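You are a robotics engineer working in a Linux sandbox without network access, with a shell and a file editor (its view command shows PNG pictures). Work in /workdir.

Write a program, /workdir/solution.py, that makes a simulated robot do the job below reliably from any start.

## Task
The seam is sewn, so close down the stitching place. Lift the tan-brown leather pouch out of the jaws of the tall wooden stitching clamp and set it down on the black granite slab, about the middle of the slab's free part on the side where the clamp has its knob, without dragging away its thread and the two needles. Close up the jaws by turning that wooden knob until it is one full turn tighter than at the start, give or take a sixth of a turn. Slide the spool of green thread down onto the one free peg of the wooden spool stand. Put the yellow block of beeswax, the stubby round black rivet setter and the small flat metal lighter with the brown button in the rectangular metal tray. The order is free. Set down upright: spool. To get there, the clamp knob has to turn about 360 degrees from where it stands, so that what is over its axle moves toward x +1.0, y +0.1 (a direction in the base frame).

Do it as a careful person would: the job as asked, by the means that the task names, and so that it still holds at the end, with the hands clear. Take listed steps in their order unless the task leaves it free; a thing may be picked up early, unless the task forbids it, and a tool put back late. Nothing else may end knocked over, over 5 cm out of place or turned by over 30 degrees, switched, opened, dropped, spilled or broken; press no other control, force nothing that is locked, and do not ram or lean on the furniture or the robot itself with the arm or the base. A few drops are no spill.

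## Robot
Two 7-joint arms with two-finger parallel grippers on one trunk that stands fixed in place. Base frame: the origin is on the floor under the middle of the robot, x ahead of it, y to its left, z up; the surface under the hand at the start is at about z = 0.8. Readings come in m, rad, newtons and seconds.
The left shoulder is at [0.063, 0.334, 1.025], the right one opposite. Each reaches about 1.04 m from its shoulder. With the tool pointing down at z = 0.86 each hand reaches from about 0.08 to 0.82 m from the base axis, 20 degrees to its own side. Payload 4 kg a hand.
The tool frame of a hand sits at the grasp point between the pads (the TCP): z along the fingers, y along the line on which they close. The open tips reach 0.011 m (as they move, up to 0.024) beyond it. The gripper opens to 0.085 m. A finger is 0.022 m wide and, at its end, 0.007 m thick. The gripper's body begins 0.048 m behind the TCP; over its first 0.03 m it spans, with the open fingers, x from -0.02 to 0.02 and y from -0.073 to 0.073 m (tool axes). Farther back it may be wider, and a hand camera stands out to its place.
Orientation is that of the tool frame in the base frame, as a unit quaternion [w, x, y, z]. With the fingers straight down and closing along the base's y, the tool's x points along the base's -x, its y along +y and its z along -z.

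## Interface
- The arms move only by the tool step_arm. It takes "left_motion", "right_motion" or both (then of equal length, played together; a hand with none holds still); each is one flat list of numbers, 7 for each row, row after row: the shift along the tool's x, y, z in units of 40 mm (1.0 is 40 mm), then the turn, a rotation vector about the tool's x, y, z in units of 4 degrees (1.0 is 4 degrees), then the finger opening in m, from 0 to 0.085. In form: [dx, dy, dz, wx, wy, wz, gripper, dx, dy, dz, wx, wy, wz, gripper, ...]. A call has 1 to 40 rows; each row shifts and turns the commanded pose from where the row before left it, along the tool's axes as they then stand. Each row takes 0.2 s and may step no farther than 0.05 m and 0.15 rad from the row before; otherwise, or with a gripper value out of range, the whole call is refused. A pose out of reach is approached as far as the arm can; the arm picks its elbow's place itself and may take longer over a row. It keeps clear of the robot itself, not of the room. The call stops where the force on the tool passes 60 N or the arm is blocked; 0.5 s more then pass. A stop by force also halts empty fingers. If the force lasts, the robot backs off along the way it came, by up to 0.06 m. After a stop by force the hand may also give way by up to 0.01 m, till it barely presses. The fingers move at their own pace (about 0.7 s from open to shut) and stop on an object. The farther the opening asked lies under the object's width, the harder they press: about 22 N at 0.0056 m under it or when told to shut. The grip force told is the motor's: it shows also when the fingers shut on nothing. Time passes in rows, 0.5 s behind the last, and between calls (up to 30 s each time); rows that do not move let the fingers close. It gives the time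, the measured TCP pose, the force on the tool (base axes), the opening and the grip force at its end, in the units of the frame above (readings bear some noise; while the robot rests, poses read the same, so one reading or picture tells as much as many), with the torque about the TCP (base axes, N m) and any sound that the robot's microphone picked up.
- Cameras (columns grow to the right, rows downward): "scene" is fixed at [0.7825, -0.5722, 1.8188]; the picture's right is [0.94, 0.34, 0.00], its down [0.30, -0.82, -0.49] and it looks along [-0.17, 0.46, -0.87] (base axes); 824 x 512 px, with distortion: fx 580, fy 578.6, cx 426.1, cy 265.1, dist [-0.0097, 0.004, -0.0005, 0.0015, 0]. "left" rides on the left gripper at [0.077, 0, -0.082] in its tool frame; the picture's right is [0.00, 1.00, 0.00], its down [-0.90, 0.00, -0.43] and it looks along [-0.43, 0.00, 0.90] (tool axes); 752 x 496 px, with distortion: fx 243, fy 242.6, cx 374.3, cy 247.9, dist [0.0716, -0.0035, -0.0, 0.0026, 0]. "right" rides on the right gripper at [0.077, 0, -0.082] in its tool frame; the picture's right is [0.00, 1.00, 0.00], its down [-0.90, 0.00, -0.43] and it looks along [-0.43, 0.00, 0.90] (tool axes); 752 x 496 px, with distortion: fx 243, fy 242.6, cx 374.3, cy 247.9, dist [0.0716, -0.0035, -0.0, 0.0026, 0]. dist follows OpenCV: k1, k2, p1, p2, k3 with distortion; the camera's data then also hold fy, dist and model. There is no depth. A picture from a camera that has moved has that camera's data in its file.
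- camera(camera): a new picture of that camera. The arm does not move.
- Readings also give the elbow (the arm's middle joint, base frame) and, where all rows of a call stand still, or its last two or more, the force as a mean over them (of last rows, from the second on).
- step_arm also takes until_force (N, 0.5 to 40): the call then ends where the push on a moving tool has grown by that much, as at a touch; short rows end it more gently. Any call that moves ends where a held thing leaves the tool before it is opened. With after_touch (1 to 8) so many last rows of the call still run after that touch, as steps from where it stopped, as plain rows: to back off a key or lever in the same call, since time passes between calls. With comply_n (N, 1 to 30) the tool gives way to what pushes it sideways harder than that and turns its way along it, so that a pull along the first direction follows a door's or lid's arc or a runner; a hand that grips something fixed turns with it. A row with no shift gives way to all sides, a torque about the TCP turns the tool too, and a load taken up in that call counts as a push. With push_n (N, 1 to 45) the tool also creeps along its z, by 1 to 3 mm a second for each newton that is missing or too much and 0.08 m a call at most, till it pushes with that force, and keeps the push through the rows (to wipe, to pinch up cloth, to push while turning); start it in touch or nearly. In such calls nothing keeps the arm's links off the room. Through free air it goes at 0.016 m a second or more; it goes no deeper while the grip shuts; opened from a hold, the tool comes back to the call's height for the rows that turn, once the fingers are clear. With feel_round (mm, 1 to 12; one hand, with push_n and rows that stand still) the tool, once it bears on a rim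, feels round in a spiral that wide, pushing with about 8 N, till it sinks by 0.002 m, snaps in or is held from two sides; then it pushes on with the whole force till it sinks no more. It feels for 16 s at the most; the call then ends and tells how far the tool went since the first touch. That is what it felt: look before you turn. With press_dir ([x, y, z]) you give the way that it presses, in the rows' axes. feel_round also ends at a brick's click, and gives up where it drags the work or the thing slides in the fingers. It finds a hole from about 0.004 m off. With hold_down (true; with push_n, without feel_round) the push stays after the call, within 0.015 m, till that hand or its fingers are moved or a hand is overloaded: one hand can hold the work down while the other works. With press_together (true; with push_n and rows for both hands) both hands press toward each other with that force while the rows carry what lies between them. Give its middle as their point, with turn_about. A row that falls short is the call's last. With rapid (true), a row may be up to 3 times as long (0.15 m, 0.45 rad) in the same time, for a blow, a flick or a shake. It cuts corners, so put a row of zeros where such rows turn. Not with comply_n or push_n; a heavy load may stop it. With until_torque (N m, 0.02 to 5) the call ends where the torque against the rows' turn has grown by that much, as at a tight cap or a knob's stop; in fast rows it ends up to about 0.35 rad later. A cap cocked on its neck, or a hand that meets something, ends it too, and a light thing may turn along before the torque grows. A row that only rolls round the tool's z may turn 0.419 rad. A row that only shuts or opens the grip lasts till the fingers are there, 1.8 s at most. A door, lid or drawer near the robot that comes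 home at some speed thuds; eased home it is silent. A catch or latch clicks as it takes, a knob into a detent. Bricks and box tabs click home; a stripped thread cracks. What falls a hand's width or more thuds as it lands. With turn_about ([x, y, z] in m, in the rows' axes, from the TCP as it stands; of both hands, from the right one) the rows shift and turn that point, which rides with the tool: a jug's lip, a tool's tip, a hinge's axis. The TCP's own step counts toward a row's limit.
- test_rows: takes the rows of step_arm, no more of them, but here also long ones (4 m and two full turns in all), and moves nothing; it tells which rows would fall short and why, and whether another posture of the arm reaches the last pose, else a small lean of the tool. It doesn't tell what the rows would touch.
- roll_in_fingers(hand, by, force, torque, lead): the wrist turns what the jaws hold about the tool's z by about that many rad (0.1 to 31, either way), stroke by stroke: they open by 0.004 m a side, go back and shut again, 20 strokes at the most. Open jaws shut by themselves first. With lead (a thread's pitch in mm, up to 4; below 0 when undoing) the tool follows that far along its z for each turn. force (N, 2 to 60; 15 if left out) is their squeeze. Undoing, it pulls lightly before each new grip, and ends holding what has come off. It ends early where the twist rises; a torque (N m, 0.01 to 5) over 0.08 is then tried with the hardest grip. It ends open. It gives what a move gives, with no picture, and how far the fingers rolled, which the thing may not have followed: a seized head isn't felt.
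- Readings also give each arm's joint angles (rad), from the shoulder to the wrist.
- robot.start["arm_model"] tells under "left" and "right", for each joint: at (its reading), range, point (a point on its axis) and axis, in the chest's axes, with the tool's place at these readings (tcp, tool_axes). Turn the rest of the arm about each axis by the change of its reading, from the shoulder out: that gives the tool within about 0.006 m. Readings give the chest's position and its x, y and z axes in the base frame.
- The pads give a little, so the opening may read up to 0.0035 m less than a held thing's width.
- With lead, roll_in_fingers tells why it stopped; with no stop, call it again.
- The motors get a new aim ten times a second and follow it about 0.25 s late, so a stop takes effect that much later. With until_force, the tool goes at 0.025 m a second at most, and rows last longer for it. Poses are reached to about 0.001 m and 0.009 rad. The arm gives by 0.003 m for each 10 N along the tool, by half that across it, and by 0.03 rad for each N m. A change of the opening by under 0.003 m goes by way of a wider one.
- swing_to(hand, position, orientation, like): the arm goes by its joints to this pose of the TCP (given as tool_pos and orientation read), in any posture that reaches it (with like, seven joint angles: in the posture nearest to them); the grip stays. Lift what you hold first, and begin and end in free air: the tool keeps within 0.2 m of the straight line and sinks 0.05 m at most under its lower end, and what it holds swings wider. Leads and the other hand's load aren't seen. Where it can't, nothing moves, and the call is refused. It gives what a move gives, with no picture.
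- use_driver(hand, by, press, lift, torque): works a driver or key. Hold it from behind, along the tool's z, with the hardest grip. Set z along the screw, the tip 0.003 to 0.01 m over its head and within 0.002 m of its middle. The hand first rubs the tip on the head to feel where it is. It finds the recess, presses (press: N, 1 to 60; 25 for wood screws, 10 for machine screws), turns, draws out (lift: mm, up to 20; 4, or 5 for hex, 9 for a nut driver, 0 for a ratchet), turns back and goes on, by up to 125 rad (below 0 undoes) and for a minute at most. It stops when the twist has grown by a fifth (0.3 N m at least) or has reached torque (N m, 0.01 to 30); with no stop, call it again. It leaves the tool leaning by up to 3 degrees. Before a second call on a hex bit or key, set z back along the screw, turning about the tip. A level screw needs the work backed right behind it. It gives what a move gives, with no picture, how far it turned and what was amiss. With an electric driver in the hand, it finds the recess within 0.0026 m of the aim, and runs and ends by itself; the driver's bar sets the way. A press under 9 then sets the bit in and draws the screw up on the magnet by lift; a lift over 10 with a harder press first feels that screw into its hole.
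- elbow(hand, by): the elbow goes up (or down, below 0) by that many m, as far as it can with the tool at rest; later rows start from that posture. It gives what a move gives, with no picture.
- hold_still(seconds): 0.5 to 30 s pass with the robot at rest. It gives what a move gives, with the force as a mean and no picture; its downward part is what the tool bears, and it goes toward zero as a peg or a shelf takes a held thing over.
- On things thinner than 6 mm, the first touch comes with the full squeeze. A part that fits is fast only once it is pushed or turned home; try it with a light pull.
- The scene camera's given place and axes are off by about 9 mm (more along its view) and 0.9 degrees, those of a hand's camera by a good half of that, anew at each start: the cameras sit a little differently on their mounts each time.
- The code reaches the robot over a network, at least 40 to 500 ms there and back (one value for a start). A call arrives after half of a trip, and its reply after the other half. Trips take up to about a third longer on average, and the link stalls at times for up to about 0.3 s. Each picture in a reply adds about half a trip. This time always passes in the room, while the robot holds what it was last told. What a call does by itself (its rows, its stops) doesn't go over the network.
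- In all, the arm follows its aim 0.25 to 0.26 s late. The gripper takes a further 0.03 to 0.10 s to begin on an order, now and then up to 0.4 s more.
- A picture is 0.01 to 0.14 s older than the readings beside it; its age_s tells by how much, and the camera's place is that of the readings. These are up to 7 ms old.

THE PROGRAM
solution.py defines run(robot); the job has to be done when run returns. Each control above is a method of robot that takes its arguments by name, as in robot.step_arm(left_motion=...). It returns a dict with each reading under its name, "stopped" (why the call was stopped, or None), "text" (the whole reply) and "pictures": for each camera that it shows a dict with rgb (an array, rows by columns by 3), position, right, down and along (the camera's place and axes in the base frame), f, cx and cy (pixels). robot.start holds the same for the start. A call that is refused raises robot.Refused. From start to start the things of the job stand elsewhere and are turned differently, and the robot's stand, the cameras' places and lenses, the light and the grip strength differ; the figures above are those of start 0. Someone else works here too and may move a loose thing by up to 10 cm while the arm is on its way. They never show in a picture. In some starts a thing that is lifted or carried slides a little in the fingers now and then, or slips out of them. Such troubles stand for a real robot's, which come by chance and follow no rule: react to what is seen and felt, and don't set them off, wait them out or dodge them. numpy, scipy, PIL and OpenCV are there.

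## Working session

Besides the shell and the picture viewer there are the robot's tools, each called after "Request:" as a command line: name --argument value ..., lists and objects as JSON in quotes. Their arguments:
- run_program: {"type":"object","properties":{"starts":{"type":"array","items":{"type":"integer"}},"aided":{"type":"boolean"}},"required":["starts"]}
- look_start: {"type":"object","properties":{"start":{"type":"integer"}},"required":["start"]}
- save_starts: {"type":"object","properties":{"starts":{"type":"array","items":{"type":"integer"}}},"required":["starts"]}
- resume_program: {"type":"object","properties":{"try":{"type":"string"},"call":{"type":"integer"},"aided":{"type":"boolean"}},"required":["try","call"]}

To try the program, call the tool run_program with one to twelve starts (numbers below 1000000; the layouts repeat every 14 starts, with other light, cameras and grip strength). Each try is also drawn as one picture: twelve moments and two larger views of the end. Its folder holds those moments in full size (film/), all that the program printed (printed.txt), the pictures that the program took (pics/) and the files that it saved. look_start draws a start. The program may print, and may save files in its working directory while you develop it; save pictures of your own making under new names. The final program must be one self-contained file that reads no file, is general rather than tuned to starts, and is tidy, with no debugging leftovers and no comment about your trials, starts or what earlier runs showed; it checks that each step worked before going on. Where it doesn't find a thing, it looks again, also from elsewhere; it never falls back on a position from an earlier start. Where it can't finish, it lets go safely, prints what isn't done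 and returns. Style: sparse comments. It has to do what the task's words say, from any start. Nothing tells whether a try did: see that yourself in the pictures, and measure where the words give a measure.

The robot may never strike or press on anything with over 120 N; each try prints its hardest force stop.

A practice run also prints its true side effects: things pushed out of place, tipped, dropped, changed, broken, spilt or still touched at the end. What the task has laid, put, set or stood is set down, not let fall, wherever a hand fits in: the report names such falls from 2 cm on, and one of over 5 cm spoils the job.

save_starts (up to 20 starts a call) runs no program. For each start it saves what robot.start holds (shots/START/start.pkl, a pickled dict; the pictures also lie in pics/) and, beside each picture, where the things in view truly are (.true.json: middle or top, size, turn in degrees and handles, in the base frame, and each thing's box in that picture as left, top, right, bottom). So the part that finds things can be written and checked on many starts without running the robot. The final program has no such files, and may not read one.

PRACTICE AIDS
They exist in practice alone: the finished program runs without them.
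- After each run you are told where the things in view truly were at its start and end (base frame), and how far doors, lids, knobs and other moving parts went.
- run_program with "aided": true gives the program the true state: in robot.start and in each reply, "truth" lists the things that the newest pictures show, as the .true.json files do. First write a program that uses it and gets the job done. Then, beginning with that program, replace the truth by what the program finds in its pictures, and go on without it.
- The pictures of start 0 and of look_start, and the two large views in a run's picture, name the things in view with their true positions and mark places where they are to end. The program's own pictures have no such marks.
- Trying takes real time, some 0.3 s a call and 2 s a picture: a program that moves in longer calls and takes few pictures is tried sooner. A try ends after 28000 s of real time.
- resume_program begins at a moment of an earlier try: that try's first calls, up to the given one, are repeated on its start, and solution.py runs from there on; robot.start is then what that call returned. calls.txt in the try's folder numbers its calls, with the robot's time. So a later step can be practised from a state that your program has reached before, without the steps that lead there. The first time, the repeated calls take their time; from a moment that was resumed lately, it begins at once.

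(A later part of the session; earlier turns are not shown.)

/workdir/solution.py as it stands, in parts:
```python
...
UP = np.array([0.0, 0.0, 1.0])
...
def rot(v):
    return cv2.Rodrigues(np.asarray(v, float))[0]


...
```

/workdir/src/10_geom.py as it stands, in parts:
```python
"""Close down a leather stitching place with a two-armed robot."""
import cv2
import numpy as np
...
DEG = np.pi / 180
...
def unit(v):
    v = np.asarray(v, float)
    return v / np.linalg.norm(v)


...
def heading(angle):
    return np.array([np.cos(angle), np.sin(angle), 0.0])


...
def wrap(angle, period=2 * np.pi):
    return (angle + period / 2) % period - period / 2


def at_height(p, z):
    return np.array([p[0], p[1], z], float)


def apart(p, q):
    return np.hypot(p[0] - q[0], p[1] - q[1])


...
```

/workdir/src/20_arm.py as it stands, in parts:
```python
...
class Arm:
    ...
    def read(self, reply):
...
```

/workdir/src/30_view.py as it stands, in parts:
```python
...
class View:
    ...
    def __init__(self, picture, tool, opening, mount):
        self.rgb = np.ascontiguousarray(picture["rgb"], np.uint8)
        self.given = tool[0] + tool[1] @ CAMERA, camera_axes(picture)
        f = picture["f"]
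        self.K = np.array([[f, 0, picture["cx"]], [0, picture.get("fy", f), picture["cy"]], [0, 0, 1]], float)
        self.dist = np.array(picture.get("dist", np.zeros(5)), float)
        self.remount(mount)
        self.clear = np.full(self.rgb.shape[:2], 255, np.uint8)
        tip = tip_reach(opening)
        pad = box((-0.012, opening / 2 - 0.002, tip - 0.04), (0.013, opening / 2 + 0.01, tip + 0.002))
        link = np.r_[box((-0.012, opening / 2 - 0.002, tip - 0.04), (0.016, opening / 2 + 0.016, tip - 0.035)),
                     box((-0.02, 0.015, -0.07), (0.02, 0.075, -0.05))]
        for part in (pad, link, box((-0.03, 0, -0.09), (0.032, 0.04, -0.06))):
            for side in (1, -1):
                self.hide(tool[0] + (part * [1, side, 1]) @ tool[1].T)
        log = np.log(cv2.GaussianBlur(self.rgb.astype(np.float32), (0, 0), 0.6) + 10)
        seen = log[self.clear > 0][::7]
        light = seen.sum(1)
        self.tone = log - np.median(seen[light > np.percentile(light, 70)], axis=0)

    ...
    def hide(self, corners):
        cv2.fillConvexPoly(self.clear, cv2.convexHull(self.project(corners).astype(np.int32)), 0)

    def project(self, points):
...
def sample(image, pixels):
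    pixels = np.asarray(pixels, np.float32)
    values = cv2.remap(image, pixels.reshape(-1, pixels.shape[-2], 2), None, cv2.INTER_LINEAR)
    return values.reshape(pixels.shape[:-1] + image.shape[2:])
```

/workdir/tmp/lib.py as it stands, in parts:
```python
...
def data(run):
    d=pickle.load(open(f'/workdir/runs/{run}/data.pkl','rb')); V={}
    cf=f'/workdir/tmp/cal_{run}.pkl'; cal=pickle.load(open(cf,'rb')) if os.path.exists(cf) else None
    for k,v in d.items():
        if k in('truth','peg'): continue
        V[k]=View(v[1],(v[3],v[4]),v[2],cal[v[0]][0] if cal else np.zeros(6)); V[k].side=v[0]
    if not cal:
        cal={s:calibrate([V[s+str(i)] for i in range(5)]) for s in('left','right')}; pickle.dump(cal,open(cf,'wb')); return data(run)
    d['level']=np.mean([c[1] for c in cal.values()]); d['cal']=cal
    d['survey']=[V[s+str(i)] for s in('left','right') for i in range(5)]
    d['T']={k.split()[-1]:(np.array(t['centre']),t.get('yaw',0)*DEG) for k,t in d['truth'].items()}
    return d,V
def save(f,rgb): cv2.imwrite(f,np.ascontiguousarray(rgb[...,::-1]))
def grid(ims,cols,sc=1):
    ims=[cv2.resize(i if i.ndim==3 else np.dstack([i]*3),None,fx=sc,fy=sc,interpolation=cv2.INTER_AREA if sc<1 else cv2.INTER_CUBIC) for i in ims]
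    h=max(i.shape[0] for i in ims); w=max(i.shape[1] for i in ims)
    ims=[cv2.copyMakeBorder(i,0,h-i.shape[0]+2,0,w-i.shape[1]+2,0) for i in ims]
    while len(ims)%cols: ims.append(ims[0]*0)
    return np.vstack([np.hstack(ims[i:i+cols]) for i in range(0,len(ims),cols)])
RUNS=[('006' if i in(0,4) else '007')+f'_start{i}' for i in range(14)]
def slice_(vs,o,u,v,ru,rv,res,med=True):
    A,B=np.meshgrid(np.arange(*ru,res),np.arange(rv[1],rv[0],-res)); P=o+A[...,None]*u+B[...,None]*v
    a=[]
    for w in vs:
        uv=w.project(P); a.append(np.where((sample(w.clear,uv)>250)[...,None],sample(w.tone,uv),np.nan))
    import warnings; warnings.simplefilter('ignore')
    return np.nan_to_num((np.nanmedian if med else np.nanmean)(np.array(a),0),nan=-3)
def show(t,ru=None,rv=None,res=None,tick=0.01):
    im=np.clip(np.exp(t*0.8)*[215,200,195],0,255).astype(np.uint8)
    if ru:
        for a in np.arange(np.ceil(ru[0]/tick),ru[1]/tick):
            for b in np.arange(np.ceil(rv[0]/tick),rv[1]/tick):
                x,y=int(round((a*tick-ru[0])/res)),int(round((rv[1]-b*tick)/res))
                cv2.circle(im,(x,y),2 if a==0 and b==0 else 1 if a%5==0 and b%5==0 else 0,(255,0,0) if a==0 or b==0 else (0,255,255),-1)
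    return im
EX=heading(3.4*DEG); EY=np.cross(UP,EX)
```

View /workdir/tmp/a.png

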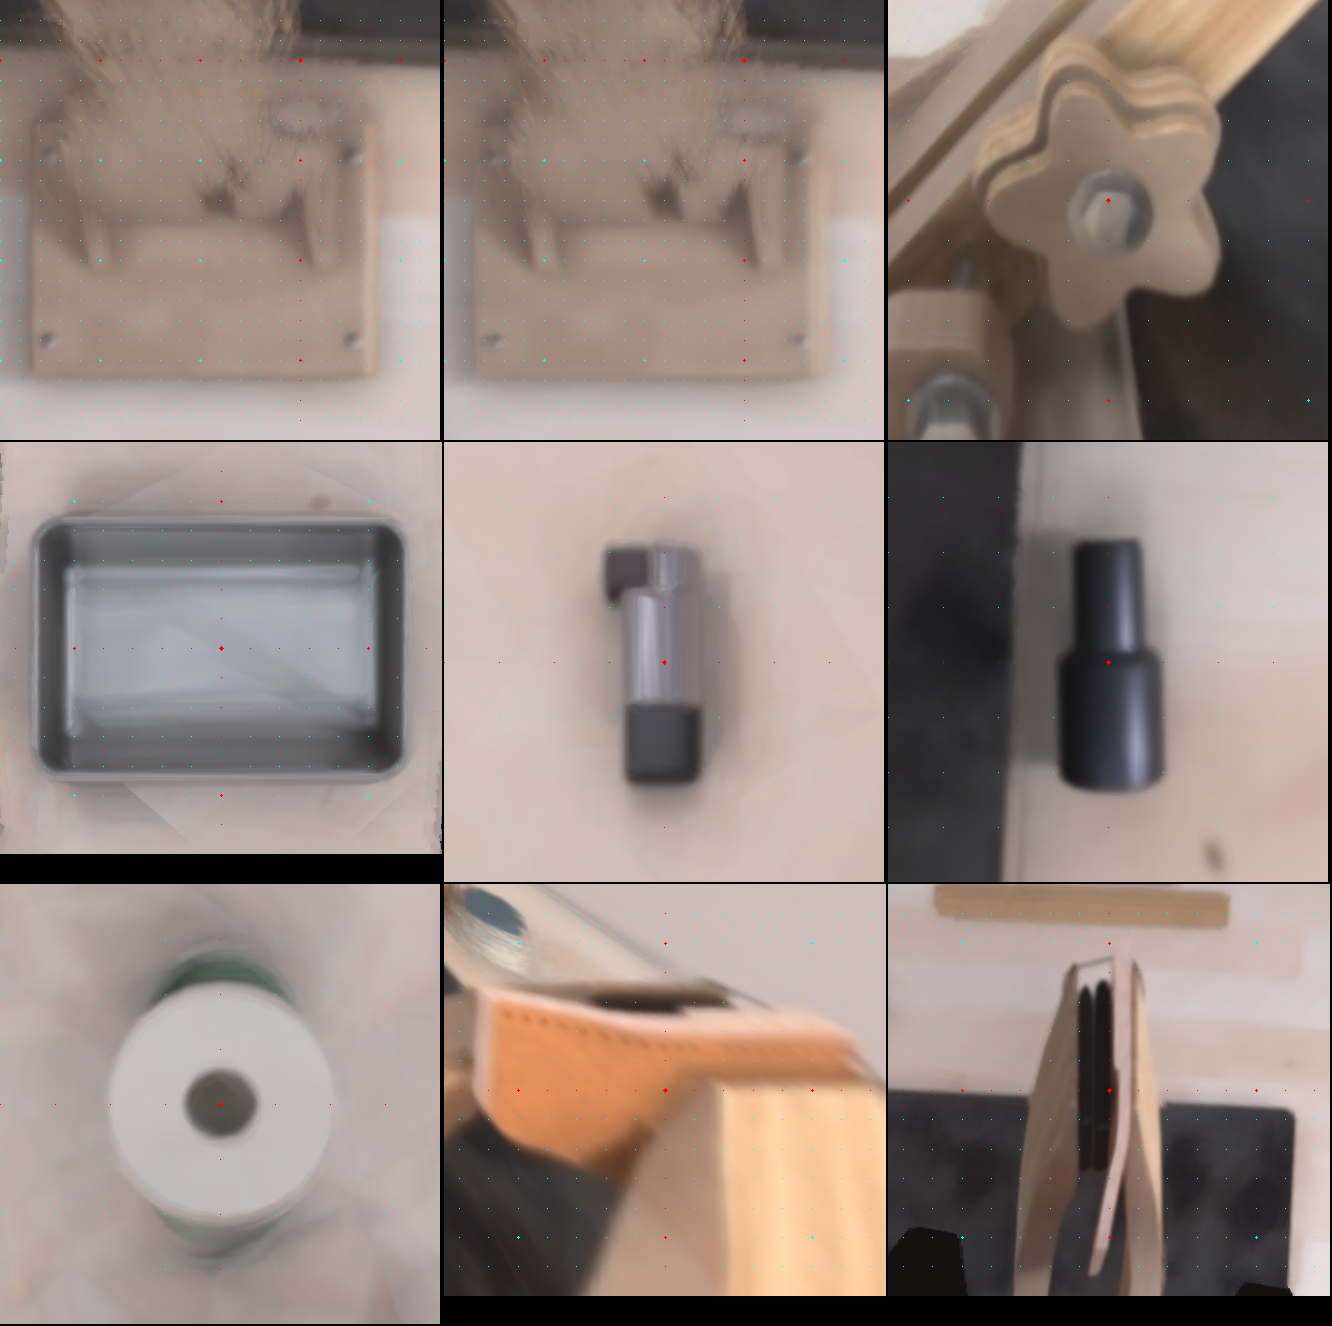

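```bash
cd /workdir; cat > tmp/t.py <<'E'
exec(open('tmp/lib.py').read())
D=[data(r) for r in RUNS]
M=np.array([[1/3,1/3,1/3],[1,-1,0],[.5,.5,-1]])
def col(name,key,f):
    L=[]
    for d,V in D:
        P=np.array(f(d,V[key])).reshape(-1,3); t=sample(V[key].tone,V[key].project(P)); L.append(M@np.median(t,0))
    L=np.array(L); print(name.ljust(14),np.median(L,0).round(2),L.min(0).round(2),L.max(0).round(2))
def at(n,u,v,z):
    return lambda d,w:[at_height(d['T'][n][0],z)+heading(d['T'][n][1])*(u+a)+heading(d['T'][n][1]+np.pi/2)*(v+b) for a in(-.002,0,.002) for b in(-.002,0,.002)]
def kk(u,v,z): return lambda d,w:[at_height(d['T']['knob'][0],z)+EX*(u+a)+EY*(v+b) for a in(-.002,0,.002) for b in(-.002,0,.002)]
col('wax','block',at('block',0,0,.818))
col('l end','lighter',at('lighter',0,-.014,.812)); col('l mid','lighter',at('lighter',0,0,.812)); col('l btn','lighter',at('lighter',-.007,.016,.81))
col('setter','setter',at('setter',-.01,0,.812)); col('spool top','spool',at('spool',.013,0,.847)); col('hole','spool',at('spool',0,0,.847))
col('green','right4',lambda d,w:[d['T']['spool'][0]+unit(at_height(w.p-d['T']['spool'][0],0))*.017-UP*z for z in(0,.003,.006)])
col('green','left2',lambda d,w:[d['T']['spool'][0]+unit(at_height(w.p-d['T']['spool'][0],0))*.017-UP*z for z in(0,.003,.006)])
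col('tray floor','tray',at('tray',0,0,.804));col('tray wall','tray',at('tray',0.058,0,.83)); col('slab','setter',kk(.1,-.1,.83)); col('base','left4',kk(-.13,.05,.817)); col('stand','peg1',kk(-.3,-.01,.814))
col('pouch','pouch0',kk(.11,.04,1.07)); col('pouch edge','pouch1',kk(.107,.037,1.086))
def avg(keys,org,ru,rv,res,tick=0.01):
    return show(np.median([slice_([V[k] for k in keys] if keys else d['survey'],*org(d),ru,rv,res) for d,V in D],0),ru,rv,res,tick)
X,Y=np.eye(3)[:2]
K=lambda d:d['T']['knob'][0]
a=avg(None,lambda d:(at_height(K(d)+[.159,.078,0],.83),-Y,X),(-.26,.26),(-.17,.17),.0007)
b=avg(None,lambda d:(at_height(d['peg']+Y*.15,.861),-Y,X),(-.21,.21),(-.05,.05),.0006)
c=avg(None,lambda d:(at_height(d['peg']+Y*.15,.814),-Y,X),(-.21,.21),(-.05,.05),.0006)
e=avg(['knob0'],lambda d:(K(d)+EY*0.018,EX,UP),(-.2,.3),(-.09,.24),.0007)
save('tmp/a.png',grid([a,e,b,c],2))
E
python tmp/t.py
```

```text
wax            [-0.39  0.17  0.72] [-0.72  0.    0.  ] [0.  0.2 0.9]
l end          [-1.22 -0.08 -0.16] [-1.52 -0.1  -0.18] [-1.06 -0.04 -0.12]
l mid          [-0.5  -0.04 -0.16] [-1.05 -0.07 -0.21] [ 0.19  0.02 -0.07]
l btn          [-1.2   0.03 -0.08] [-1.5  -0.02 -0.14] [-1.04  0.07 -0.04]
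setter         [-1.09 -0.02 -0.02] [-1.8  -0.05 -0.04] [-0.83  0.   -0.  ]
spool top      [-0.09 -0.05 -0.03] [-1.55 -0.08 -0.07] [ 0.04 -0.03 -0.01]
hole           [-1.18 -0.03  0.07] [-1.59 -0.09 -0.06] [-0.94  0.    0.1 ]
green          [-0.94 -0.3  -0.05] [-1.2  -0.35 -0.08] [0. 0. 0.]
green          [-1.27 -0.07 -0.04] [-2.26 -0.27 -0.17] [0.04 0.   0.06]
tray floor     [-0.18 -0.11 -0.15] [-0.52 -0.11 -0.18] [ 0.05 -0.09 -0.13]
tray wall      [-1.41 -0.07 -0.08] [-1.64 -0.08 -0.1 ] [-0.94 -0.03 -0.05]
slab           [-1.61 -0.04 -0.07] [-1.72 -0.06 -0.11] [-1.52 -0.01 -0.04]
base           [-0.45  0.1   0.13] [-0.48  0.08  0.11] [-0.39  0.12  0.15]
stand          [-0.57  0.19  0.23] [-0.69  0.    0.  ] [0.   0.21 0.28]
pouch          [-0.38  0.46  0.76] [-0.54  0.    0.  ] [0.   0.49 0.77]
pouch edge     [-0.21  0.09  0.04] [-0.3  0.   0. ] [0.   0.11 0.09]
```

View /workdir/tmp/a.png

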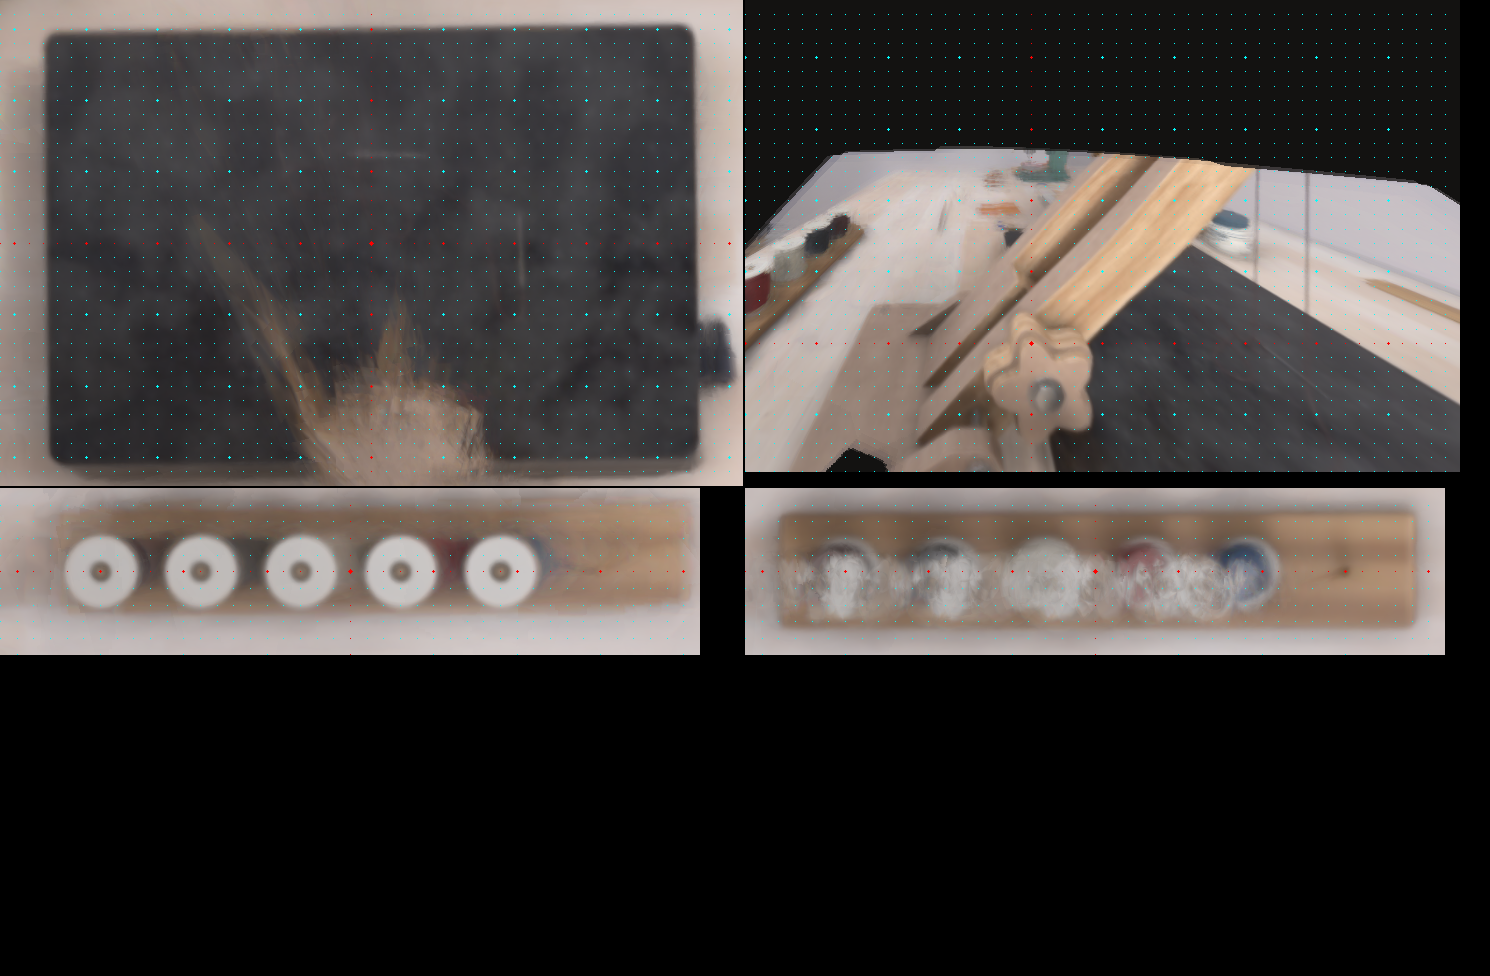

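```bash
cd /workdir; python - <<'E'
s=open('src/30_view.py').read()
s=s.replace("self.tone = log - np.median(seen[light > np.percentile(light, 70)], axis=0)","self.tone = cv2.transform(log - np.median(seen[light > np.percentile(light, 70)], axis=0), TONES)")
s='''TONES = np.array([[1 / 3, 1 / 3, 1 / 3], [2.5, -2.5, 0], [1, 1, -2]])  # lightness, redness, yellowness against the bench


'''+s
open('src/30_view.py','w').write(s)
s=open('tmp/lib.py').read().replace("np.exp(t*0.8)","np.exp(t@np.linalg.inv(TONES).T*0.8)"); open('tmp/lib.py','w').write(s)
E
cat > src/40_match.py <<'E'
def plate(length, width, corner=0.001, at=(0, 0)):
    """Signed distance to a rounded rectangle."""
    def distance(x, y):
        a, b = abs(x - at[0]) - length / 2 + corner, abs(y - at[1]) - width / 2 + corner
        return np.hypot(np.maximum(a, 0), np.maximum(b, 0)) + np.minimum(np.maximum(a, b), 0) - corner
    return distance


def disc(diameter, at=(0, 0)):
    return plate(diameter, diameter, diameter / 2, at)


def star(x, y):
    return np.hypot(x, y) - 0.0256 - 0.0046 * np.cos(5 * np.arctan2(y, x))


Match = namedtuple("Match", "score p angle")


class Pattern:
    """How a thing looks in one plane: patches of colour, or only their outlines where the colours vary."""

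    def __init__(self, radius, grain, period, patches, outline=False):
        self.radius, self.grain, self.period, self.patches, self.outline = radius, grain, period, patches, outline

    def features(self, image, seen, pixel):
        if self.outline:
            image = cv2.GaussianBlur(image, (0, 0), 0.7)
            slope = (cv2.Sobel(image, -1, 1, 0) + 1j * cv2.Sobel(image, -1, 0, 1)) / 8
            twice = (slope * slope).sum(2)
            twice *= cv2.erode(seen, np.ones((5, 5))) / (abs(twice) + 0.003)
            return np.dstack([twice.real, twice.imag])
        wide = (2 * int(6 * self.grain / pixel) + 1,) * 2
        around = cv2.GaussianBlur(image * seen[..., None], wide, 0) / (cv2.GaussianBlur(seen, wide, 0) + 1e-6)[..., None]
        return (image - around) * seen[..., None]

    def drawn(self, angle, pixel):
        n = int((self.radius + 4 * self.grain) / pixel)
        a, b = np.meshgrid(*[np.arange(-n, n + 1, dtype=np.float32) * pixel] * 2)
        x, y = a * np.cos(angle) + b * np.sin(angle), b * np.cos(angle) - a * np.sin(angle)
        image, nearest = np.zeros(a.shape + (3,), np.float32), np.inf
        for shape, tone in self.patches:
            distance = shape(x, y)
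            image += np.clip(0.5 - distance / pixel / 1.5, 0, 1)[..., None] * (np.float32(tone) - image)
            nearest = np.minimum(nearest, distance)
        window = np.float32(nearest < 3 * self.grain)
        return np.float32(self.features(image, np.ones_like(window), pixel) * window[..., None]), window

    def section(self, views, origin, axes, reach, pixel):
        """The views laid onto a plane and blended, the steep and near ones counting most."""
        n = int((self.radius + 4 * self.grain) / pixel) + int(np.ceil(reach / pixel))
        a, b = np.meshgrid(*[np.arange(-n, n + 1) * pixel] * 2)
        points = origin + a[..., None] * axes[:, 0] + b[..., None] * axes[:, 1]
        total, weights = 0, 1e-6
        for view in views:
            pixels = view.project(points)
            seen = np.float32(sample(view.clear, pixels) == 255)
            weight = seen * ((view.p - origin) @ axes[:, 2]) ** 4 / ((view.p - points) ** 2).sum(2) ** 3
            total = total + self.features(sample(view.tone, pixels), seen, pixel) * weight[..., None]
            weights = weights + weight
        return np.float32(total / weights[..., None])

    def scores(self, field, angle, pixel):
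        template, window = self.drawn(angle, pixel)
        agreement = cv2.matchTemplate(field, template, cv2.TM_CCORR)
        if self.outline:
            return agreement / (template ** 2).sum()
        return 2 * agreement / ((template ** 2).sum() + cv2.matchTemplate((field ** 2).sum(2), window, cv2.TM_CCORR))

    def scan(self, views, origin, axes, reach, angles, pixel, count=1):
        field = self.section(views, origin, axes, reach, pixel)
        volume = np.array([self.scores(field, angle, pixel) for angle in angles])
        best, found = volume.max(0), []
        for _ in range(count):
            row, column = np.unravel_index(best.argmax(), best.shape)
            k = volume[:, row, column].argmax()
            place = np.array([peak(volume[k, row], column), peak(volume[k, :, column], row)]) - len(best) // 2
            angle = np.interp(peak(volume.max((1, 2)), k) if count == 1 else k, range(len(angles)), angles)
            found.append(Match(float(best[row, column]), origin + axes[:, :2] @ place * pixel, angle))
            cv2.circle(best, (int(column), int(row)), int(self.radius / pixel), -1, -1)
        return found

    def find(self, views, origin, reach, angle=None, spread=0.0, axes=np.eye(3), count=1):
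        """The best matches within reach of the origin, each searched for coarsely and then finely."""
        step = min(1.6 * self.grain / self.radius, self.period / 4)
        if angle is None:
            angle, spread = 0.0, self.period / 2
        turns = int(np.ceil(spread / step)) if step else 0
        rough = self.scan(views, origin, axes, reach, angle + step * np.arange(-turns, turns + 1), self.grain, count)
        fine = np.linspace(-step, step, 5 if step else 1)
        return sorted((self.scan(views, m.p, axes, 2 * self.grain, m.angle + fine, self.grain / 3)[0] for m in rough),
                      key=lambda m: -m.score)


def peak(values, i):
    if not 0 < i < len(values) - 1:
        return i
    before, at, after = values[i - 1:i + 2]
    return i + np.clip((after - before) / (2 * max(2 * at - before - after, 1e-9)), -0.5, 0.5)


E
cat > src/45_looks.py <<'E'
BLACK, STEEL, YELLOW = (-1.4, -0.1, -0.15), (-0.6, -0.1, -0.3), (-0.4, 0.42, 1.45)
WHITE, HOLE, GREEN = (-0.05, -0.12, -0.08), (-1.1, -0.05, 0.1), (-1.0, -0.7, -0.1)
WOOD, LEATHER = (-0.55, 0.45, 0.45), (-0.4, 1.15, 1.5)
PEGS = 0.06 * (np.arange(6) - 2.5)

SLAB = Pattern(0.275, 0.004, np.pi, [(plate(0.304, 0.455, 0.008), BLACK)])
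FOOT = Pattern(0.107, 0.003, np.pi, [(plate(0.127, 0.169), WOOD)], outline=True)
BOARD = Pattern(0.194, 0.004, np.pi, [(plate(0.38, 0.07, 0.003), WOOD)], outline=True)
TRAY = Pattern(0.078, 0.003, np.pi, [(plate(0.125, 0.085, 0.009), BLACK)], outline=True)
FLANGE = Pattern(0.021, 0.0015, 0, [(disc(0.041), WHITE), (disc(0.0125), HOLE)])
WAX = Pattern(0.03, 0.002, np.pi, [(plate(0.05, 0.03, 0.003), YELLOW)])
LIGHTER = Pattern(0.025, 0.0015, 2 * np.pi, [
    (plate(0.043, 0.0145), STEEL), (plate(0.014, 0.0145, at=(-0.0145, 0)), BLACK), (plate(0.01, 0.008, at=(0.016, 0.007)), BLACK)])
SETTER = Pattern(0.025, 0.0015, 2 * np.pi, [(plate(0.044, 0.012), BLACK), (plate(0.025, 0.0195, at=(-0.0105, 0)), BLACK)])
STAR = Pattern(0.031, 0.0012, 72 * DEG, [(star, WOOD), (disc(0.0205), BLACK)], outline=True)


E
sed -i 's/^import cv2$/from collections import namedtuple\n\nimport cv2/' src/10_geom.py
cat > tmp/t.py <<'E'
exec(open('tmp/lib.py').read())
X,Y=np.eye(3)[:2]
def rep(ms,p,a,per):
    i=int(np.argmin([apart(m.p,p) for m in ms])); m=ms[i]; o=max([x.score for j,x in enumerate(ms) if j!=i]+[0])
    return f"{m.score:.2f}/{o:.2f} {(m.p-p)[0]*1e3:+.1f},{(m.p-p)[1]*1e3:+.1f},{wrap(m.angle-a,per or 1)/DEG*bool(per):+.1f}".ljust(28)
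for run in RUNS[int(sys.argv[1])::2]:
    d,V=data(run); T=d['T']; K=T['knob'][0]; z=d['level']; o=run[9:].rjust(2)+' '; t=time.time()
    for P,h,p,a in [(SLAB,.03,K+[.159,.078,0],0),(FOOT,.017,K-EX*.0955+EY*.0505,3.4*DEG),(BOARD,.014,d['peg']+Y*.15,np.pi/2),(TRAY,.03,*T['tray']),(FLANGE,.047,*T['spool']),(WAX,.012,*T['block']),(LIGHTER,.008,T['lighter'][0],T['lighter'][1]+np.pi/2),(SETTER,.01,T['setter'][0],3.4*DEG)]:
        ms=P.find(d['survey'],np.array([.55,.15,z+h]),.6,count=3 if P is not SLAB else 1); o+=rep(ms,p,a,P.period)
    print(o,round(time.time()-t))
E
(python tmp/t.py 0 > tmp/o0 & python tmp/t.py 1 > tmp/o1; wait); cat tmp/o0 tmp/o1
```

```text
 0 0.47/0.00 -1.7,+0.3,+0.6    0.45/0.50 +0.8,+1.0,+0.5    0.97/0.50 +0.5,+1.1,+0.1    0.82/0.45 -0.7,+0.4,-0.3    0.53/0.30 +0.6,+0.2,-0.0    0.47/0.37 -1.1,+0.5,-0.5    0.40/0.32 -0.7,-0.1,-1.1    0.34/0.28 +3.1,-0.2,+0.4     48
 2 0.53/0.00 -1.6,-0.2,+0.6    0.46/0.53 +337.0,-133.3,+87.90.79/0.45 +1.5,-0.2,+0.0    0.79/0.45 +1.7,-0.0,+0.1    0.55/0.38 +0.3,-0.6,+0.0    0.50/0.39 +0.3,-0.2,-0.2    0.48/0.31 -0.0,-0.3,-0.1    0.37/0.27 +0.0,-0.4,+1.0     45
 4 0.57/0.00 -1.7,+0.8,+0.7    0.45/0.50 +359.5,-104.4,-2.40.90/0.49 +0.3,-1.5,+0.1    0.69/0.58 +1.2,+2.3,+0.5    0.54/0.38 -0.1,-0.2,+0.0    0.53/0.27 -0.4,-0.8,+0.5    0.41/0.30 -1.2,-0.3,+0.5    0.32/0.22 -0.4,+0.6,+0.6     42
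 6 0.48/0.00 -2.3,+1.1,+0.7    0.40/0.45 -1.5,+1.8,+0.1    0.93/0.46 -0.2,-1.0,+0.2    0.84/0.48 +0.7,+0.7,-0.4    0.39/0.36 -0.9,+1.2,-0.0    0.32/0.34 -1.8,+1.4,+0.0    0.36/0.26 +0.2,+0.4,-0.5    0.29/0.26 +0.2,+0.9,+1.0     43
 8 0.54/0.00 -3.0,+1.2,+0.7    0.37/0.56 +171.3,+182.5,-2.40.80/0.34 +0.2,-0.8,+0.2    0.82/0.49 +0.7,+1.0,-0.1    0.43/0.35 -1.4,+0.1,-0.0    0.32/0.38 -0.6,+3.1,-0.7    0.35/0.24 -1.7,+1.1,-3.6    0.31/0.22 -0.8,+0.7,+1.1     43
10 0.50/0.00 -2.0,-0.5,+0.7    0.40/0.48 -1.3,-0.5,-0.2    0.94/0.42 +0.4,-1.7,+0.1    0.79/0.51 +0.6,+0.4,+0.8    0.44/0.43 -0.1,+0.3,-0.0    0.51/0.35 -5.6,+671.6,+78.9 0.37/0.30 -0.2,-0.7,-2.9    0.34/0.26 +0.1,-0.4,+1.2     49
12 0.53/0.00 -2.4,+0.3,+0.8    0.48/0.56 +336.4,-132.1,+88.20.81/0.54 +0.9,+0.7,+0.1    0.79/0.42 +0.2,+0.5,-0.3    0.47/0.31 +0.0,+0.1,+0.0    0.41/0.38 +0.2,+1.0,-1.1    0.41/0.34 -0.7,+0.0,+0.8    0.38/0.29 +0.6,+0.2,+0.0     50
 1 0.50/0.00 -1.6,+0.9,+0.7    0.44/0.49 -0.8,+1.1,+0.2    0.95/0.60 +0.8,-0.3,+0.1    0.75/0.45 +1.3,+0.6,-0.2    0.53/0.42 +0.5,+0.0,-0.0    0.36/0.34 -2.1,-1.0,+0.8    0.39/0.27 +0.4,+0.6,+0.2    0.32/0.24 +1.1,+0.7,+1.4     48
 3 0.50/0.00 -1.5,+0.3,+0.7    0.42/0.52 +338.1,-131.5,+87.80.89/0.41 +0.7,+0.8,+0.1    0.79/0.47 +0.1,+0.8,-0.4    0.49/0.28 +0.1,-0.4,-0.0    0.47/0.31 +0.3,-0.2,+1.0    0.41/0.26 -0.3,-0.2,-0.8    0.33/0.24 +0.1,-0.3,+1.2     44
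 5 0.59/0.00 -1.1,+0.4,+0.8    0.41/0.54 +0.8,+0.6,+0.1    0.83/0.37 +1.3,-1.4,+0.1    0.74/0.45 +1.3,+0.2,+0.2    0.42/0.44 -0.0,-0.4,-0.0    0.56/0.39 +0.2,-0.6,+0.8    0.39/0.32 +1.0,+1.1,-0.3    0.43/0.27 +0.9,+0.4,+0.8     44
 7 0.53/0.00 -1.6,-0.2,+0.6    0.40/0.44 -0.8,+0.3,-0.3    0.94/0.44 +0.6,-1.5,+0.1    0.85/0.48 +0.3,+0.3,+0.4    0.54/0.37 -0.1,-0.4,-0.0    0.40/0.36 -0.8,-2.2,+0.3    0.42/0.28 -0.0,+0.1,-0.8    0.32/0.25 -0.1,+0.0,+0.7     42
 9 0.54/0.00 -2.4,+0.4,+0.6    0.44/0.52 -1.0,+0.9,-0.2    0.95/0.44 +0.4,-0.6,+0.1    0.84/0.52 -0.2,+0.5,+0.1    0.52/0.43 -0.3,-0.3,-0.0    0.51/0.37 -0.2,+1.0,-0.5    0.49/0.36 +0.5,+0.6,-2.0    0.36/0.27 +0.6,+0.4,+1.3     43
11 0.55/0.00 -0.9,-0.0,+0.6    0.38/0.40 +173.0,+180.7,-2.70.76/0.48 +1.5,-1.5,+0.1    0.77/0.51 +2.3,-0.0,+0.4    0.52/0.51 +0.6,+0.5,+0.0    0.28/0.26 -0.5,-2.0,+1.2    0.31/0.24 -0.6,-0.7,+0.1    0.31/0.22 +0.7,+0.1,+0.8     50
13 0.47/0.00 -1.3,+0.5,+0.7    0.42/0.47 +337.9,-128.7,+87.80.90/0.46 +0.8,-1.1,+0.1    0.77/0.51 +0.4,+1.2,-0.5    0.47/0.34 +0.2,-0.1,-0.0    0.51/0.32 -0.1,+0.1,-0.5    0.38/0.25 -0.3,+0.9,-1.8    0.32/0.20 +0.4,+0.4,+1.5     49
```

```bash
cd /workdir; python - <<'E'
s=open('src/40_match.py').read()
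a=s.index('class Pattern'); b=s.index('def peak')
s=s[:a]+'''class Pattern:
    """How a thing looks in one plane: patches of colour, or only their outlines where the colours vary."""

    def __init__(self, radius, grain, period, patches, colour=None, outline=False):
        self.radius, self.grain, self.period, self.patches = radius, grain, period, patches
        self.colour, self.outline = colour, outline

    def features(self, image, seen, pixel):
        if self.outline:
            image = cv2.GaussianBlur(image, (0, 0), 0.7)
            slope = (cv2.Sobel(image, -1, 1, 0) + 1j * cv2.Sobel(image, -1, 0, 1)) / 8
            twice = (slope * slope).sum(2)
            twice *= cv2.erode(seen, np.ones((5, 5))) / (abs(twice) + 0.003)
            return np.dstack([twice.real, twice.imag])
        near, wide = (cv2.GaussianBlur(np.dstack([image * seen[..., None], seen]), (0, 0), k * self.grain / pixel) for k in (0.5, 3))
        return (near[..., :3] / (near[..., 3:] + 1e-6) - wide[..., :3] / (wide[..., 3:] + 1e-6)) * seen[..., None]

    def drawn(self, angle, pixel):
        n = int((self.radius + 4 * self.grain) / pixel)
        a, b = np.meshgrid(*[np.arange(-n, n + 1, dtype=np.float32) * pixel] * 2)
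        cos, sin = float(np.cos(angle)), float(np.sin(angle))
        image, nearest = np.zeros(a.shape + (3,), np.float32), np.inf
        for shape, tone in self.patches:
            distance = shape(a * cos + b * sin, b * cos - a * sin)
            image += np.clip(0.5 - distance / pixel / 1.5, 0, 1)[..., None] * (np.float32(tone) - image)
            nearest = np.minimum(nearest, distance)
        window, inside = np.float32(nearest < 3 * self.grain), np.float32(nearest < -self.grain)
        return np.float32(self.features(image, np.ones_like(window), pixel) * window[..., None]), window, inside / inside.sum()

    def section(self, views, origin, axes, reach, pixel):
        """The views laid onto a plane and blended, the steep and near ones counting most."""
        size = 2 * (int((self.radius + 4 * self.grain) / pixel) + int(np.ceil(reach / pixel))) + 1
        n = size // 4 + 2
        a, b = np.meshgrid(*[(np.arange(n) * 4 - size // 2) * pixel] * 2)
        points = origin + a[..., None] * axes[:, 0] + b[..., None] * axes[:, 1]
        total, weights = 0, 1e-6
        for view in views:
            weight = ((view.p - origin) @ axes[:, 2]) ** 4 / ((view.p - points) ** 2).sum(2) ** 3
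            sparse = np.dstack([view.project(points), weight]).astype(np.float32)
            dense = cv2.warpAffine(sparse, 4 * np.eye(2, 3), (size, size))
            seen, image = np.float32(sample(view.clear, dense[..., :2]) == 255), sample(view.tone, dense[..., :2])
            fits = self.colour(*image.transpose(2, 0, 1)) if self.colour else seen
            weight = (seen * dense[..., 2])[..., None]
            total, weights = total + np.dstack([self.features(image, seen, pixel), fits]) * weight, weights + weight
        blend = np.float32(total / weights)
        return blend[..., :-1].copy(), blend[..., -1].copy()

    def scan(self, views, origin, axes, reach, angles, pixel, count=1):
        field, fits = self.section(views, origin, axes, reach, pixel)
        energy, volume = (field ** 2).sum(2), []
        for angle in angles:
            template, window, inside = self.drawn(angle, pixel)
            score, full = cv2.matchTemplate(field, template, cv2.TM_CCORR), (template ** 2).sum()
            score /= full if self.outline else (full + cv2.matchTemplate(energy, window, cv2.TM_CCORR)) / 2
            if self.colour:
                score *= np.minimum(cv2.matchTemplate(fits, inside, cv2.TM_CCORR) / 0.6, 1)
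            volume.append(score)
        volume = np.array(volume)
        best, found = volume.max(0), []
        for _ in range(count):
            row, column = np.unravel_index(best.argmax(), best.shape)
            k = volume[:, row, column].argmax()
            place = np.array([peak(volume[k, row], column), peak(volume[k, :, column], row)]) - len(best) // 2
            angle = np.interp(peak(volume.max((1, 2)), k) if count == 1 else k, range(len(angles)), angles)
            found.append(Match(float(best[row, column]), origin + axes[:, :2] @ place * pixel, angle))
            cv2.circle(best, (int(column), int(row)), int(self.radius / pixel), -1, -1)
        return found

    def find(self, views, origin, reach, angle=None, spread=0.0, axes=np.eye(3), count=1):
        """The best matches within reach of the origin, each searched for coarsely and then finely."""
        step = min(2.5 * self.grain / self.radius, self.period / 6)
        if angle is None:
            angle, spread = 0.0, self.period / 2
        turns = int(np.ceil(spread / step)) if step else 0
        rough = self.scan(views, origin, axes, reach, angle + step * np.arange(-turns, turns + 1), self.grain, count)
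        fine = np.linspace(-step, step, 7 if step else 1)
        return sorted((self.scan(views, m.p, axes, 2 * self.grain, m.angle + fine, self.grain / 3)[0] for m in rough),
                      key=lambda m: -m.score)


'''+s[b:]
open('src/40_match.py','w').write(s)
E
cat > src/45_looks.py <<'E'
BLACK, STEEL, YELLOW = (-1.3, -0.1, -0.15), (-0.6, -0.1, -0.3), (-0.4, 0.42, 1.45)
WHITE, HOLE, GREEN = (-0.05, -0.12, -0.08), (-1.0, -0.05, 0.1), (-1.0, -0.7, -0.1)
WOOD, LEATHER = (-0.55, 0.45, 0.45), (-0.4, 1.15, 1.5)
PEGS = 0.06 * (np.arange(6) - 2.5)


def black(light, red, yellow):
    return (light < -0.7) & (abs(red + 0.05) < 0.25) & (abs(yellow + 0.1) < 0.45)


def grey(light, red, yellow):
    return (red < 0.03) & (red > -0.45) & (yellow < -0.03) & (yellow > -0.7)


def wooden(light, red, yellow):
    return (light < -0.2) & (light > -1.1) & (red > 0.12) & (red < 0.7) & (yellow > 0.1) & (yellow < 0.9)


def waxen(light, red, yellow):
    return (yellow > 0.9) & (red < 0.45 * yellow)


def white(light, red, yellow):
    return (light > -0.6) & (red < 0.03)


SLAB = Pattern(0.275, 0.005, np.pi, [(plate(0.304, 0.455, 0.008), BLACK)], black)
FOOT = Pattern(0.107, 0.003, np.pi, [(plate(0.127, 0.169), WOOD)], wooden, outline=True)
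BOARD = Pattern(0.194, 0.004, np.pi, [(plate(0.38, 0.07, 0.003), WOOD)], outline=True)
TRAY = Pattern(0.078, 0.003, np.pi, [(plate(0.125, 0.085, 0.009), BLACK)], grey, outline=True)
FLANGE = Pattern(0.021, 0.002, 0, [(disc(0.041), WHITE), (disc(0.0125), HOLE)], white)
WAX = Pattern(0.03, 0.003, np.pi, [(plate(0.05, 0.03, 0.003), YELLOW)], waxen)
LIGHTER = Pattern(0.025, 0.002, 2 * np.pi, [
    (plate(0.043, 0.0145), STEEL), (plate(0.014, 0.0145, at=(-0.0145, 0)), BLACK), (plate(0.01, 0.008, at=(0.016, 0.007)), BLACK)], grey)
SETTER = Pattern(0.025, 0.002, 2 * np.pi, [(plate(0.044, 0.012), BLACK), (plate(0.025, 0.0195, at=(-0.0105, 0)), BLACK)], black)
STAR = Pattern(0.031, 0.0012, 72 * DEG, [(star, WOOD), (disc(0.0205), BLACK)], outline=True)


E
cat > tmp/t.py <<'E'
exec(open('tmp/lib.py').read())
cv2.setNumThreads(1)
X,Y=np.eye(3)[:2]
def rep(ms,p,a,per):
    i=int(np.argmin([apart(m.p,p) for m in ms])); m=ms[i]; o=max([x.score for j,x in enumerate(ms) if j!=i]+[0])
    e=apart(m.p,p)*1e3
    return f"{m.score:.2f}/{o:.2f} {e:.1f} {wrap(m.angle-a,per or 1)/DEG*bool(per):+.0f}".ljust(19)
for run in RUNS[int(sys.argv[1])::2]:
    d,V=data(run); T=d['T']; K=T['knob'][0]; z=d['level']; o=run[9:].rjust(2)+' '; t=time.time()
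    for P,h,p,a in [(SLAB,.03,K+[.157,.078,0],0),(FOOT,.017,K-EX*.0955+EY*.0505,3.4*DEG),(BOARD,.014,d['peg']+Y*.15,np.pi/2),(TRAY,.03,*T['tray']),(FLANGE,.047,*T['spool']),(WAX,.012,*T['block']),(LIGHTER,.008,T['lighter'][0],T['lighter'][1]+np.pi/2),(SETTER,.01,T['setter'][0],3.4*DEG)]:
        ms=P.find(d['survey'],np.array([.55,.15,z+h]),.6,count=3 if P is not SLAB else 1); o+=rep(ms,p,a,P.period)
        if P is SLAB:
            m=ms[0]
        if P is FLANGE:
            for v in d['survey']: v.hide(m.p+box((-.154,-.23,-.03),(.154,.23,0))@rot(UP*m.angle).T)
    print(o,round(time.time()-t))
E
(python tmp/t.py 0 > tmp/o0 & python tmp/t.py 1 > tmp/o1; wait); cat tmp/o0 tmp/o1
```

```text
 0 0.52/0.00 0.6 +1   0.45/0.37 1.2 +0   0.96/0.50 1.3 +0   0.83/0.46 0.8 -0   0.66/0.44 0.7 -0   0.85/0.36 0.9 -0   0.52/0.57 175.7 -1070.68/0.59 0.8 +1    19
 2 0.64/0.00 0.5 +1   0.41/0.44 0.5 -0   0.78/0.47 1.5 +0   0.79/0.46 1.7 +0   0.74/0.52 1.2 +0   0.85/0.29 0.5 -0   0.73/0.62 0.2 +1   0.74/0.50 0.5 +2    22
 4 0.61/0.00 0.8 +1   0.41/0.52 1.9 -0   0.90/0.39 1.5 +0   0.69/0.51 2.7 +1   0.59/0.44 0.6 +0   0.89/0.38 1.0 +0   0.71/0.63 1.2 +2   0.73/0.47 0.6 +1    21
 6 0.60/0.00 2.1 +1   0.40/0.38 2.4 +0   0.94/0.45 1.0 +0   0.85/0.48 1.1 -0   0.65/0.44 1.5 -0   0.78/0.26 1.4 +0   0.69/0.61 1.4 -0   0.71/0.56 0.6 +1    24
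 8 0.66/0.00 2.6 +1   0.38/0.38 1.9 +0   0.81/0.38 0.7 +0   0.82/0.49 1.2 -0   0.56/0.44 2.2 -0   0.73/0.31 1.9 -1   0.74/0.63 1.8 -3   0.73/0.56 0.9 +2    27
10 0.62/0.00 1.6 +1   0.40/0.36 1.3 -0   0.94/0.42 1.8 +0   0.79/0.51 0.7 +1   0.65/0.46 0.7 -0   0.30/0.87 668.7 +770.62/0.60 0.3 -3   0.72/0.55 1.1 +2    25
12 0.64/0.00 1.6 +1   0.41/0.41 1.3 -0   0.81/0.54 1.1 +0   0.80/0.47 0.6 -0   0.66/0.47 0.4 +0   0.79/0.28 0.9 -0   0.66/0.59 0.9 +1   0.73/0.60 0.2 +0    26
 1 0.57/0.00 1.1 +1   0.43/0.42 1.4 +0   0.94/0.60 1.0 +0   0.76/0.49 1.4 -0   0.69/0.46 0.5 -0   0.77/0.27 1.0 +0   0.68/0.58 1.0 +2   0.71/0.54 0.7 +2    21
 3 0.60/0.00 0.6 +1   0.40/0.52 0.5 -0   0.88/0.41 1.1 +0   0.80/0.48 0.8 -0   0.70/0.43 0.9 -0   0.83/0.38 0.5 +1   0.73/0.61 0.4 -1   0.73/0.52 0.4 +0    25
 5 0.66/0.00 0.6 +1   0.41/0.45 1.0 +0   0.84/0.37 2.0 +0   0.74/0.45 1.3 +0   0.54/0.49 0.9 -0   0.88/0.31 0.5 +1   0.65/0.63 1.6 +1   0.78/0.51 1.0 +1    23
 7 0.62/0.00 0.8 +1   0.41/0.40 0.8 -0   0.94/0.42 1.8 +0   0.86/0.48 0.4 +0   0.71/0.44 0.8 -0   0.80/0.42 1.1 -0   0.77/0.61 0.3 -1   0.70/0.57 1.0 +2    24
 9 0.62/0.00 1.4 +1   0.44/0.42 1.3 -0   0.96/0.45 0.7 +0   0.84/0.52 0.6 +0   0.61/0.45 0.5 -0   0.82/0.30 1.1 -1   0.72/0.59 1.3 -1   0.71/0.53 1.1 +2    28
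11 0.67/0.00 0.2 +1   0.36/0.40 1.6 +0   0.76/0.32 2.4 +0   0.78/0.51 2.3 +0   0.81/0.50 0.7 +0   0.68/0.33 1.9 +2   0.64/0.53 177.8 +180.74/0.54 0.7 +1    20
13 0.60/0.00 1.1 +1   0.37/0.36 1.1 -0   0.91/0.45 1.3 +0   0.78/0.51 1.2 -0   0.66/0.47 0.2 -0   0.88/0.36 0.2 -1   0.65/0.60 1.7 +1   0.73/0.53 0.2 +2    26
```

```bash
cd /workdir; sed -i "s/d\['T'\]={k.split()\[-1\]:(np.array(t\['centre'\]),t.get('yaw',0)\*DEG) for k,t in d\['truth'\].items()}/d['T']={k.split()[-1]:(np.array(t['centre']),t.get('yaw',0)*DEG) for k,t in d['truth'].items() if k in('unstitched key pouch','clamp knob','thread spool','beeswax block','rivet setter','scrap tray','mini lighter')}/" tmp/lib.py
cat > tmp/t.py <<'E'
exec(open('tmp/lib.py').read())
cv2.setNumThreads(1)
X,Y=np.eye(3)[:2]
ims=[]
for i in (0,11,3,5,10,7):
    d,V=data(RUNS[i]); T=d['T']; K=T['knob'][0]; z=d['level']; print(list(d['truth']))
    for v in d['survey']:
        v.hide(K+[.157,.078,-.05]+box((-.154,-.23,-.03),(.154,.23,0))@rot(UP*.013).T)
        v.hide(T['tray'][0]+box((-.065,-.045,-.015),(.065,.045,.015))@rot(UP*T['tray'][1]).T)
    row=[]
    for P,h,n in((LIGHTER,.008,3),(SETTER,.01,2),(FLANGE,.047,3),(FOOT,.017,2)):
        for m in P.find(d['survey'],np.array([.55,.15,z+h]),.6,count=n):
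            r=P.radius*2; vs=sorted(d['survey'],key=lambda v:apart(v.p,m.p))[:4]
            im=show(slice_(vs,m.p,-Y,X,(-r,r),(-r,r),r/70))[:140,:140].copy(); cv2.putText(im,f'{m.score:.2f} {m.p[0]:.2f},{m.p[1]:.2f}',(2,12),0,.42,(255,0,0)); ims.append(im)
save('tmp/a.png',grid(ims,10))
E
python tmp/t.py
```

```text
['unstitched key pouch', 'clamp knob', 'thread spool', 'beeswax block', 'rivet setter', 'scrap tray', 'mini lighter', 'spool stand']
['unstitched key pouch', 'clamp knob', 'thread spool', 'beeswax block', 'rivet setter', 'scrap tray', 'mini lighter', 'wool dauber']
['unstitched key pouch', 'clamp knob', 'thread spool', 'beeswax block', 'rivet setter', 'scrap tray', 'mini lighter', 'spool stand']
['unstitched key pouch', 'clamp knob', 'thread spool', 'beeswax block', 'rivet setter', 'scrap tray', 'mini lighter', 'moving jaw', 'wool dauber']
['unstitched key pouch', 'clamp knob', 'thread spool', 'beeswax block', 'rivet setter', 'scrap tray', 'mini lighter', 'moving jaw', 'wool dauber', 'sanding block']
['unstitched key pouch', 'clamp knob', 'thread spool', 'beeswax block', 'rivet setter', 'scrap tray', 'mini lighter', 'spool stand']
```

View /workdir/tmp/a.png

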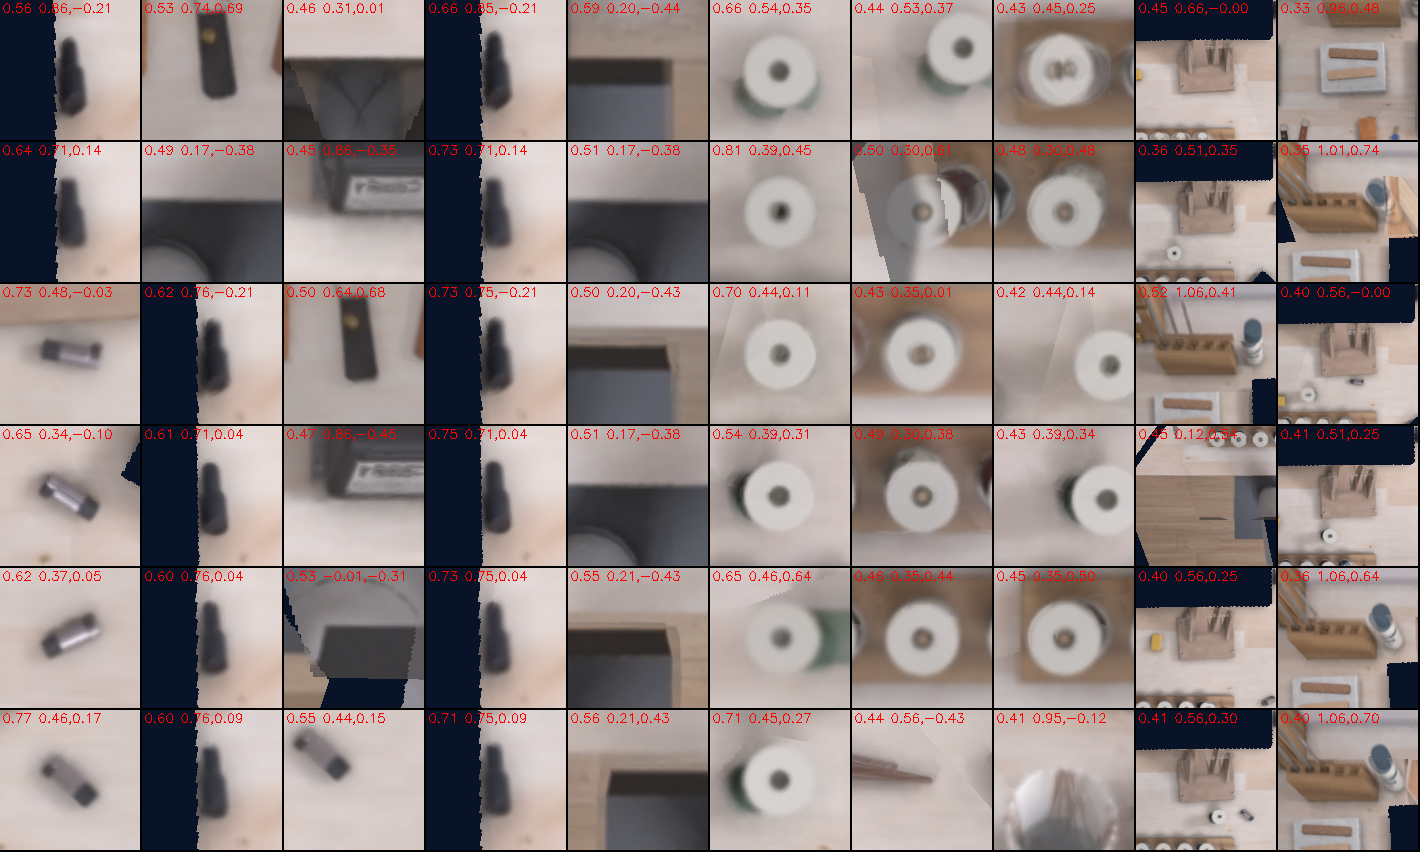

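```bash
cd /workdir; cat > tmp/t.py <<'E'
exec(open('tmp/lib.py').read())
ims=[]
for i in range(14):
    d,V=data(RUNS[i]); p,a=d['T']['lighter']; p=at_height(p,.808); r=.035
    vs=sorted(d['survey'],key=lambda v:apart(v.p,p))[:6]+[V['lighter']]
    for v in vs: ims.append(show(slice_([v],p,heading(a),heading(a+np.pi/2),(-r,r),(-r,r),r/48)))
save('tmp/a.png',grid(ims,14))
E
python tmp/t.py
```

```text
(no output)
```

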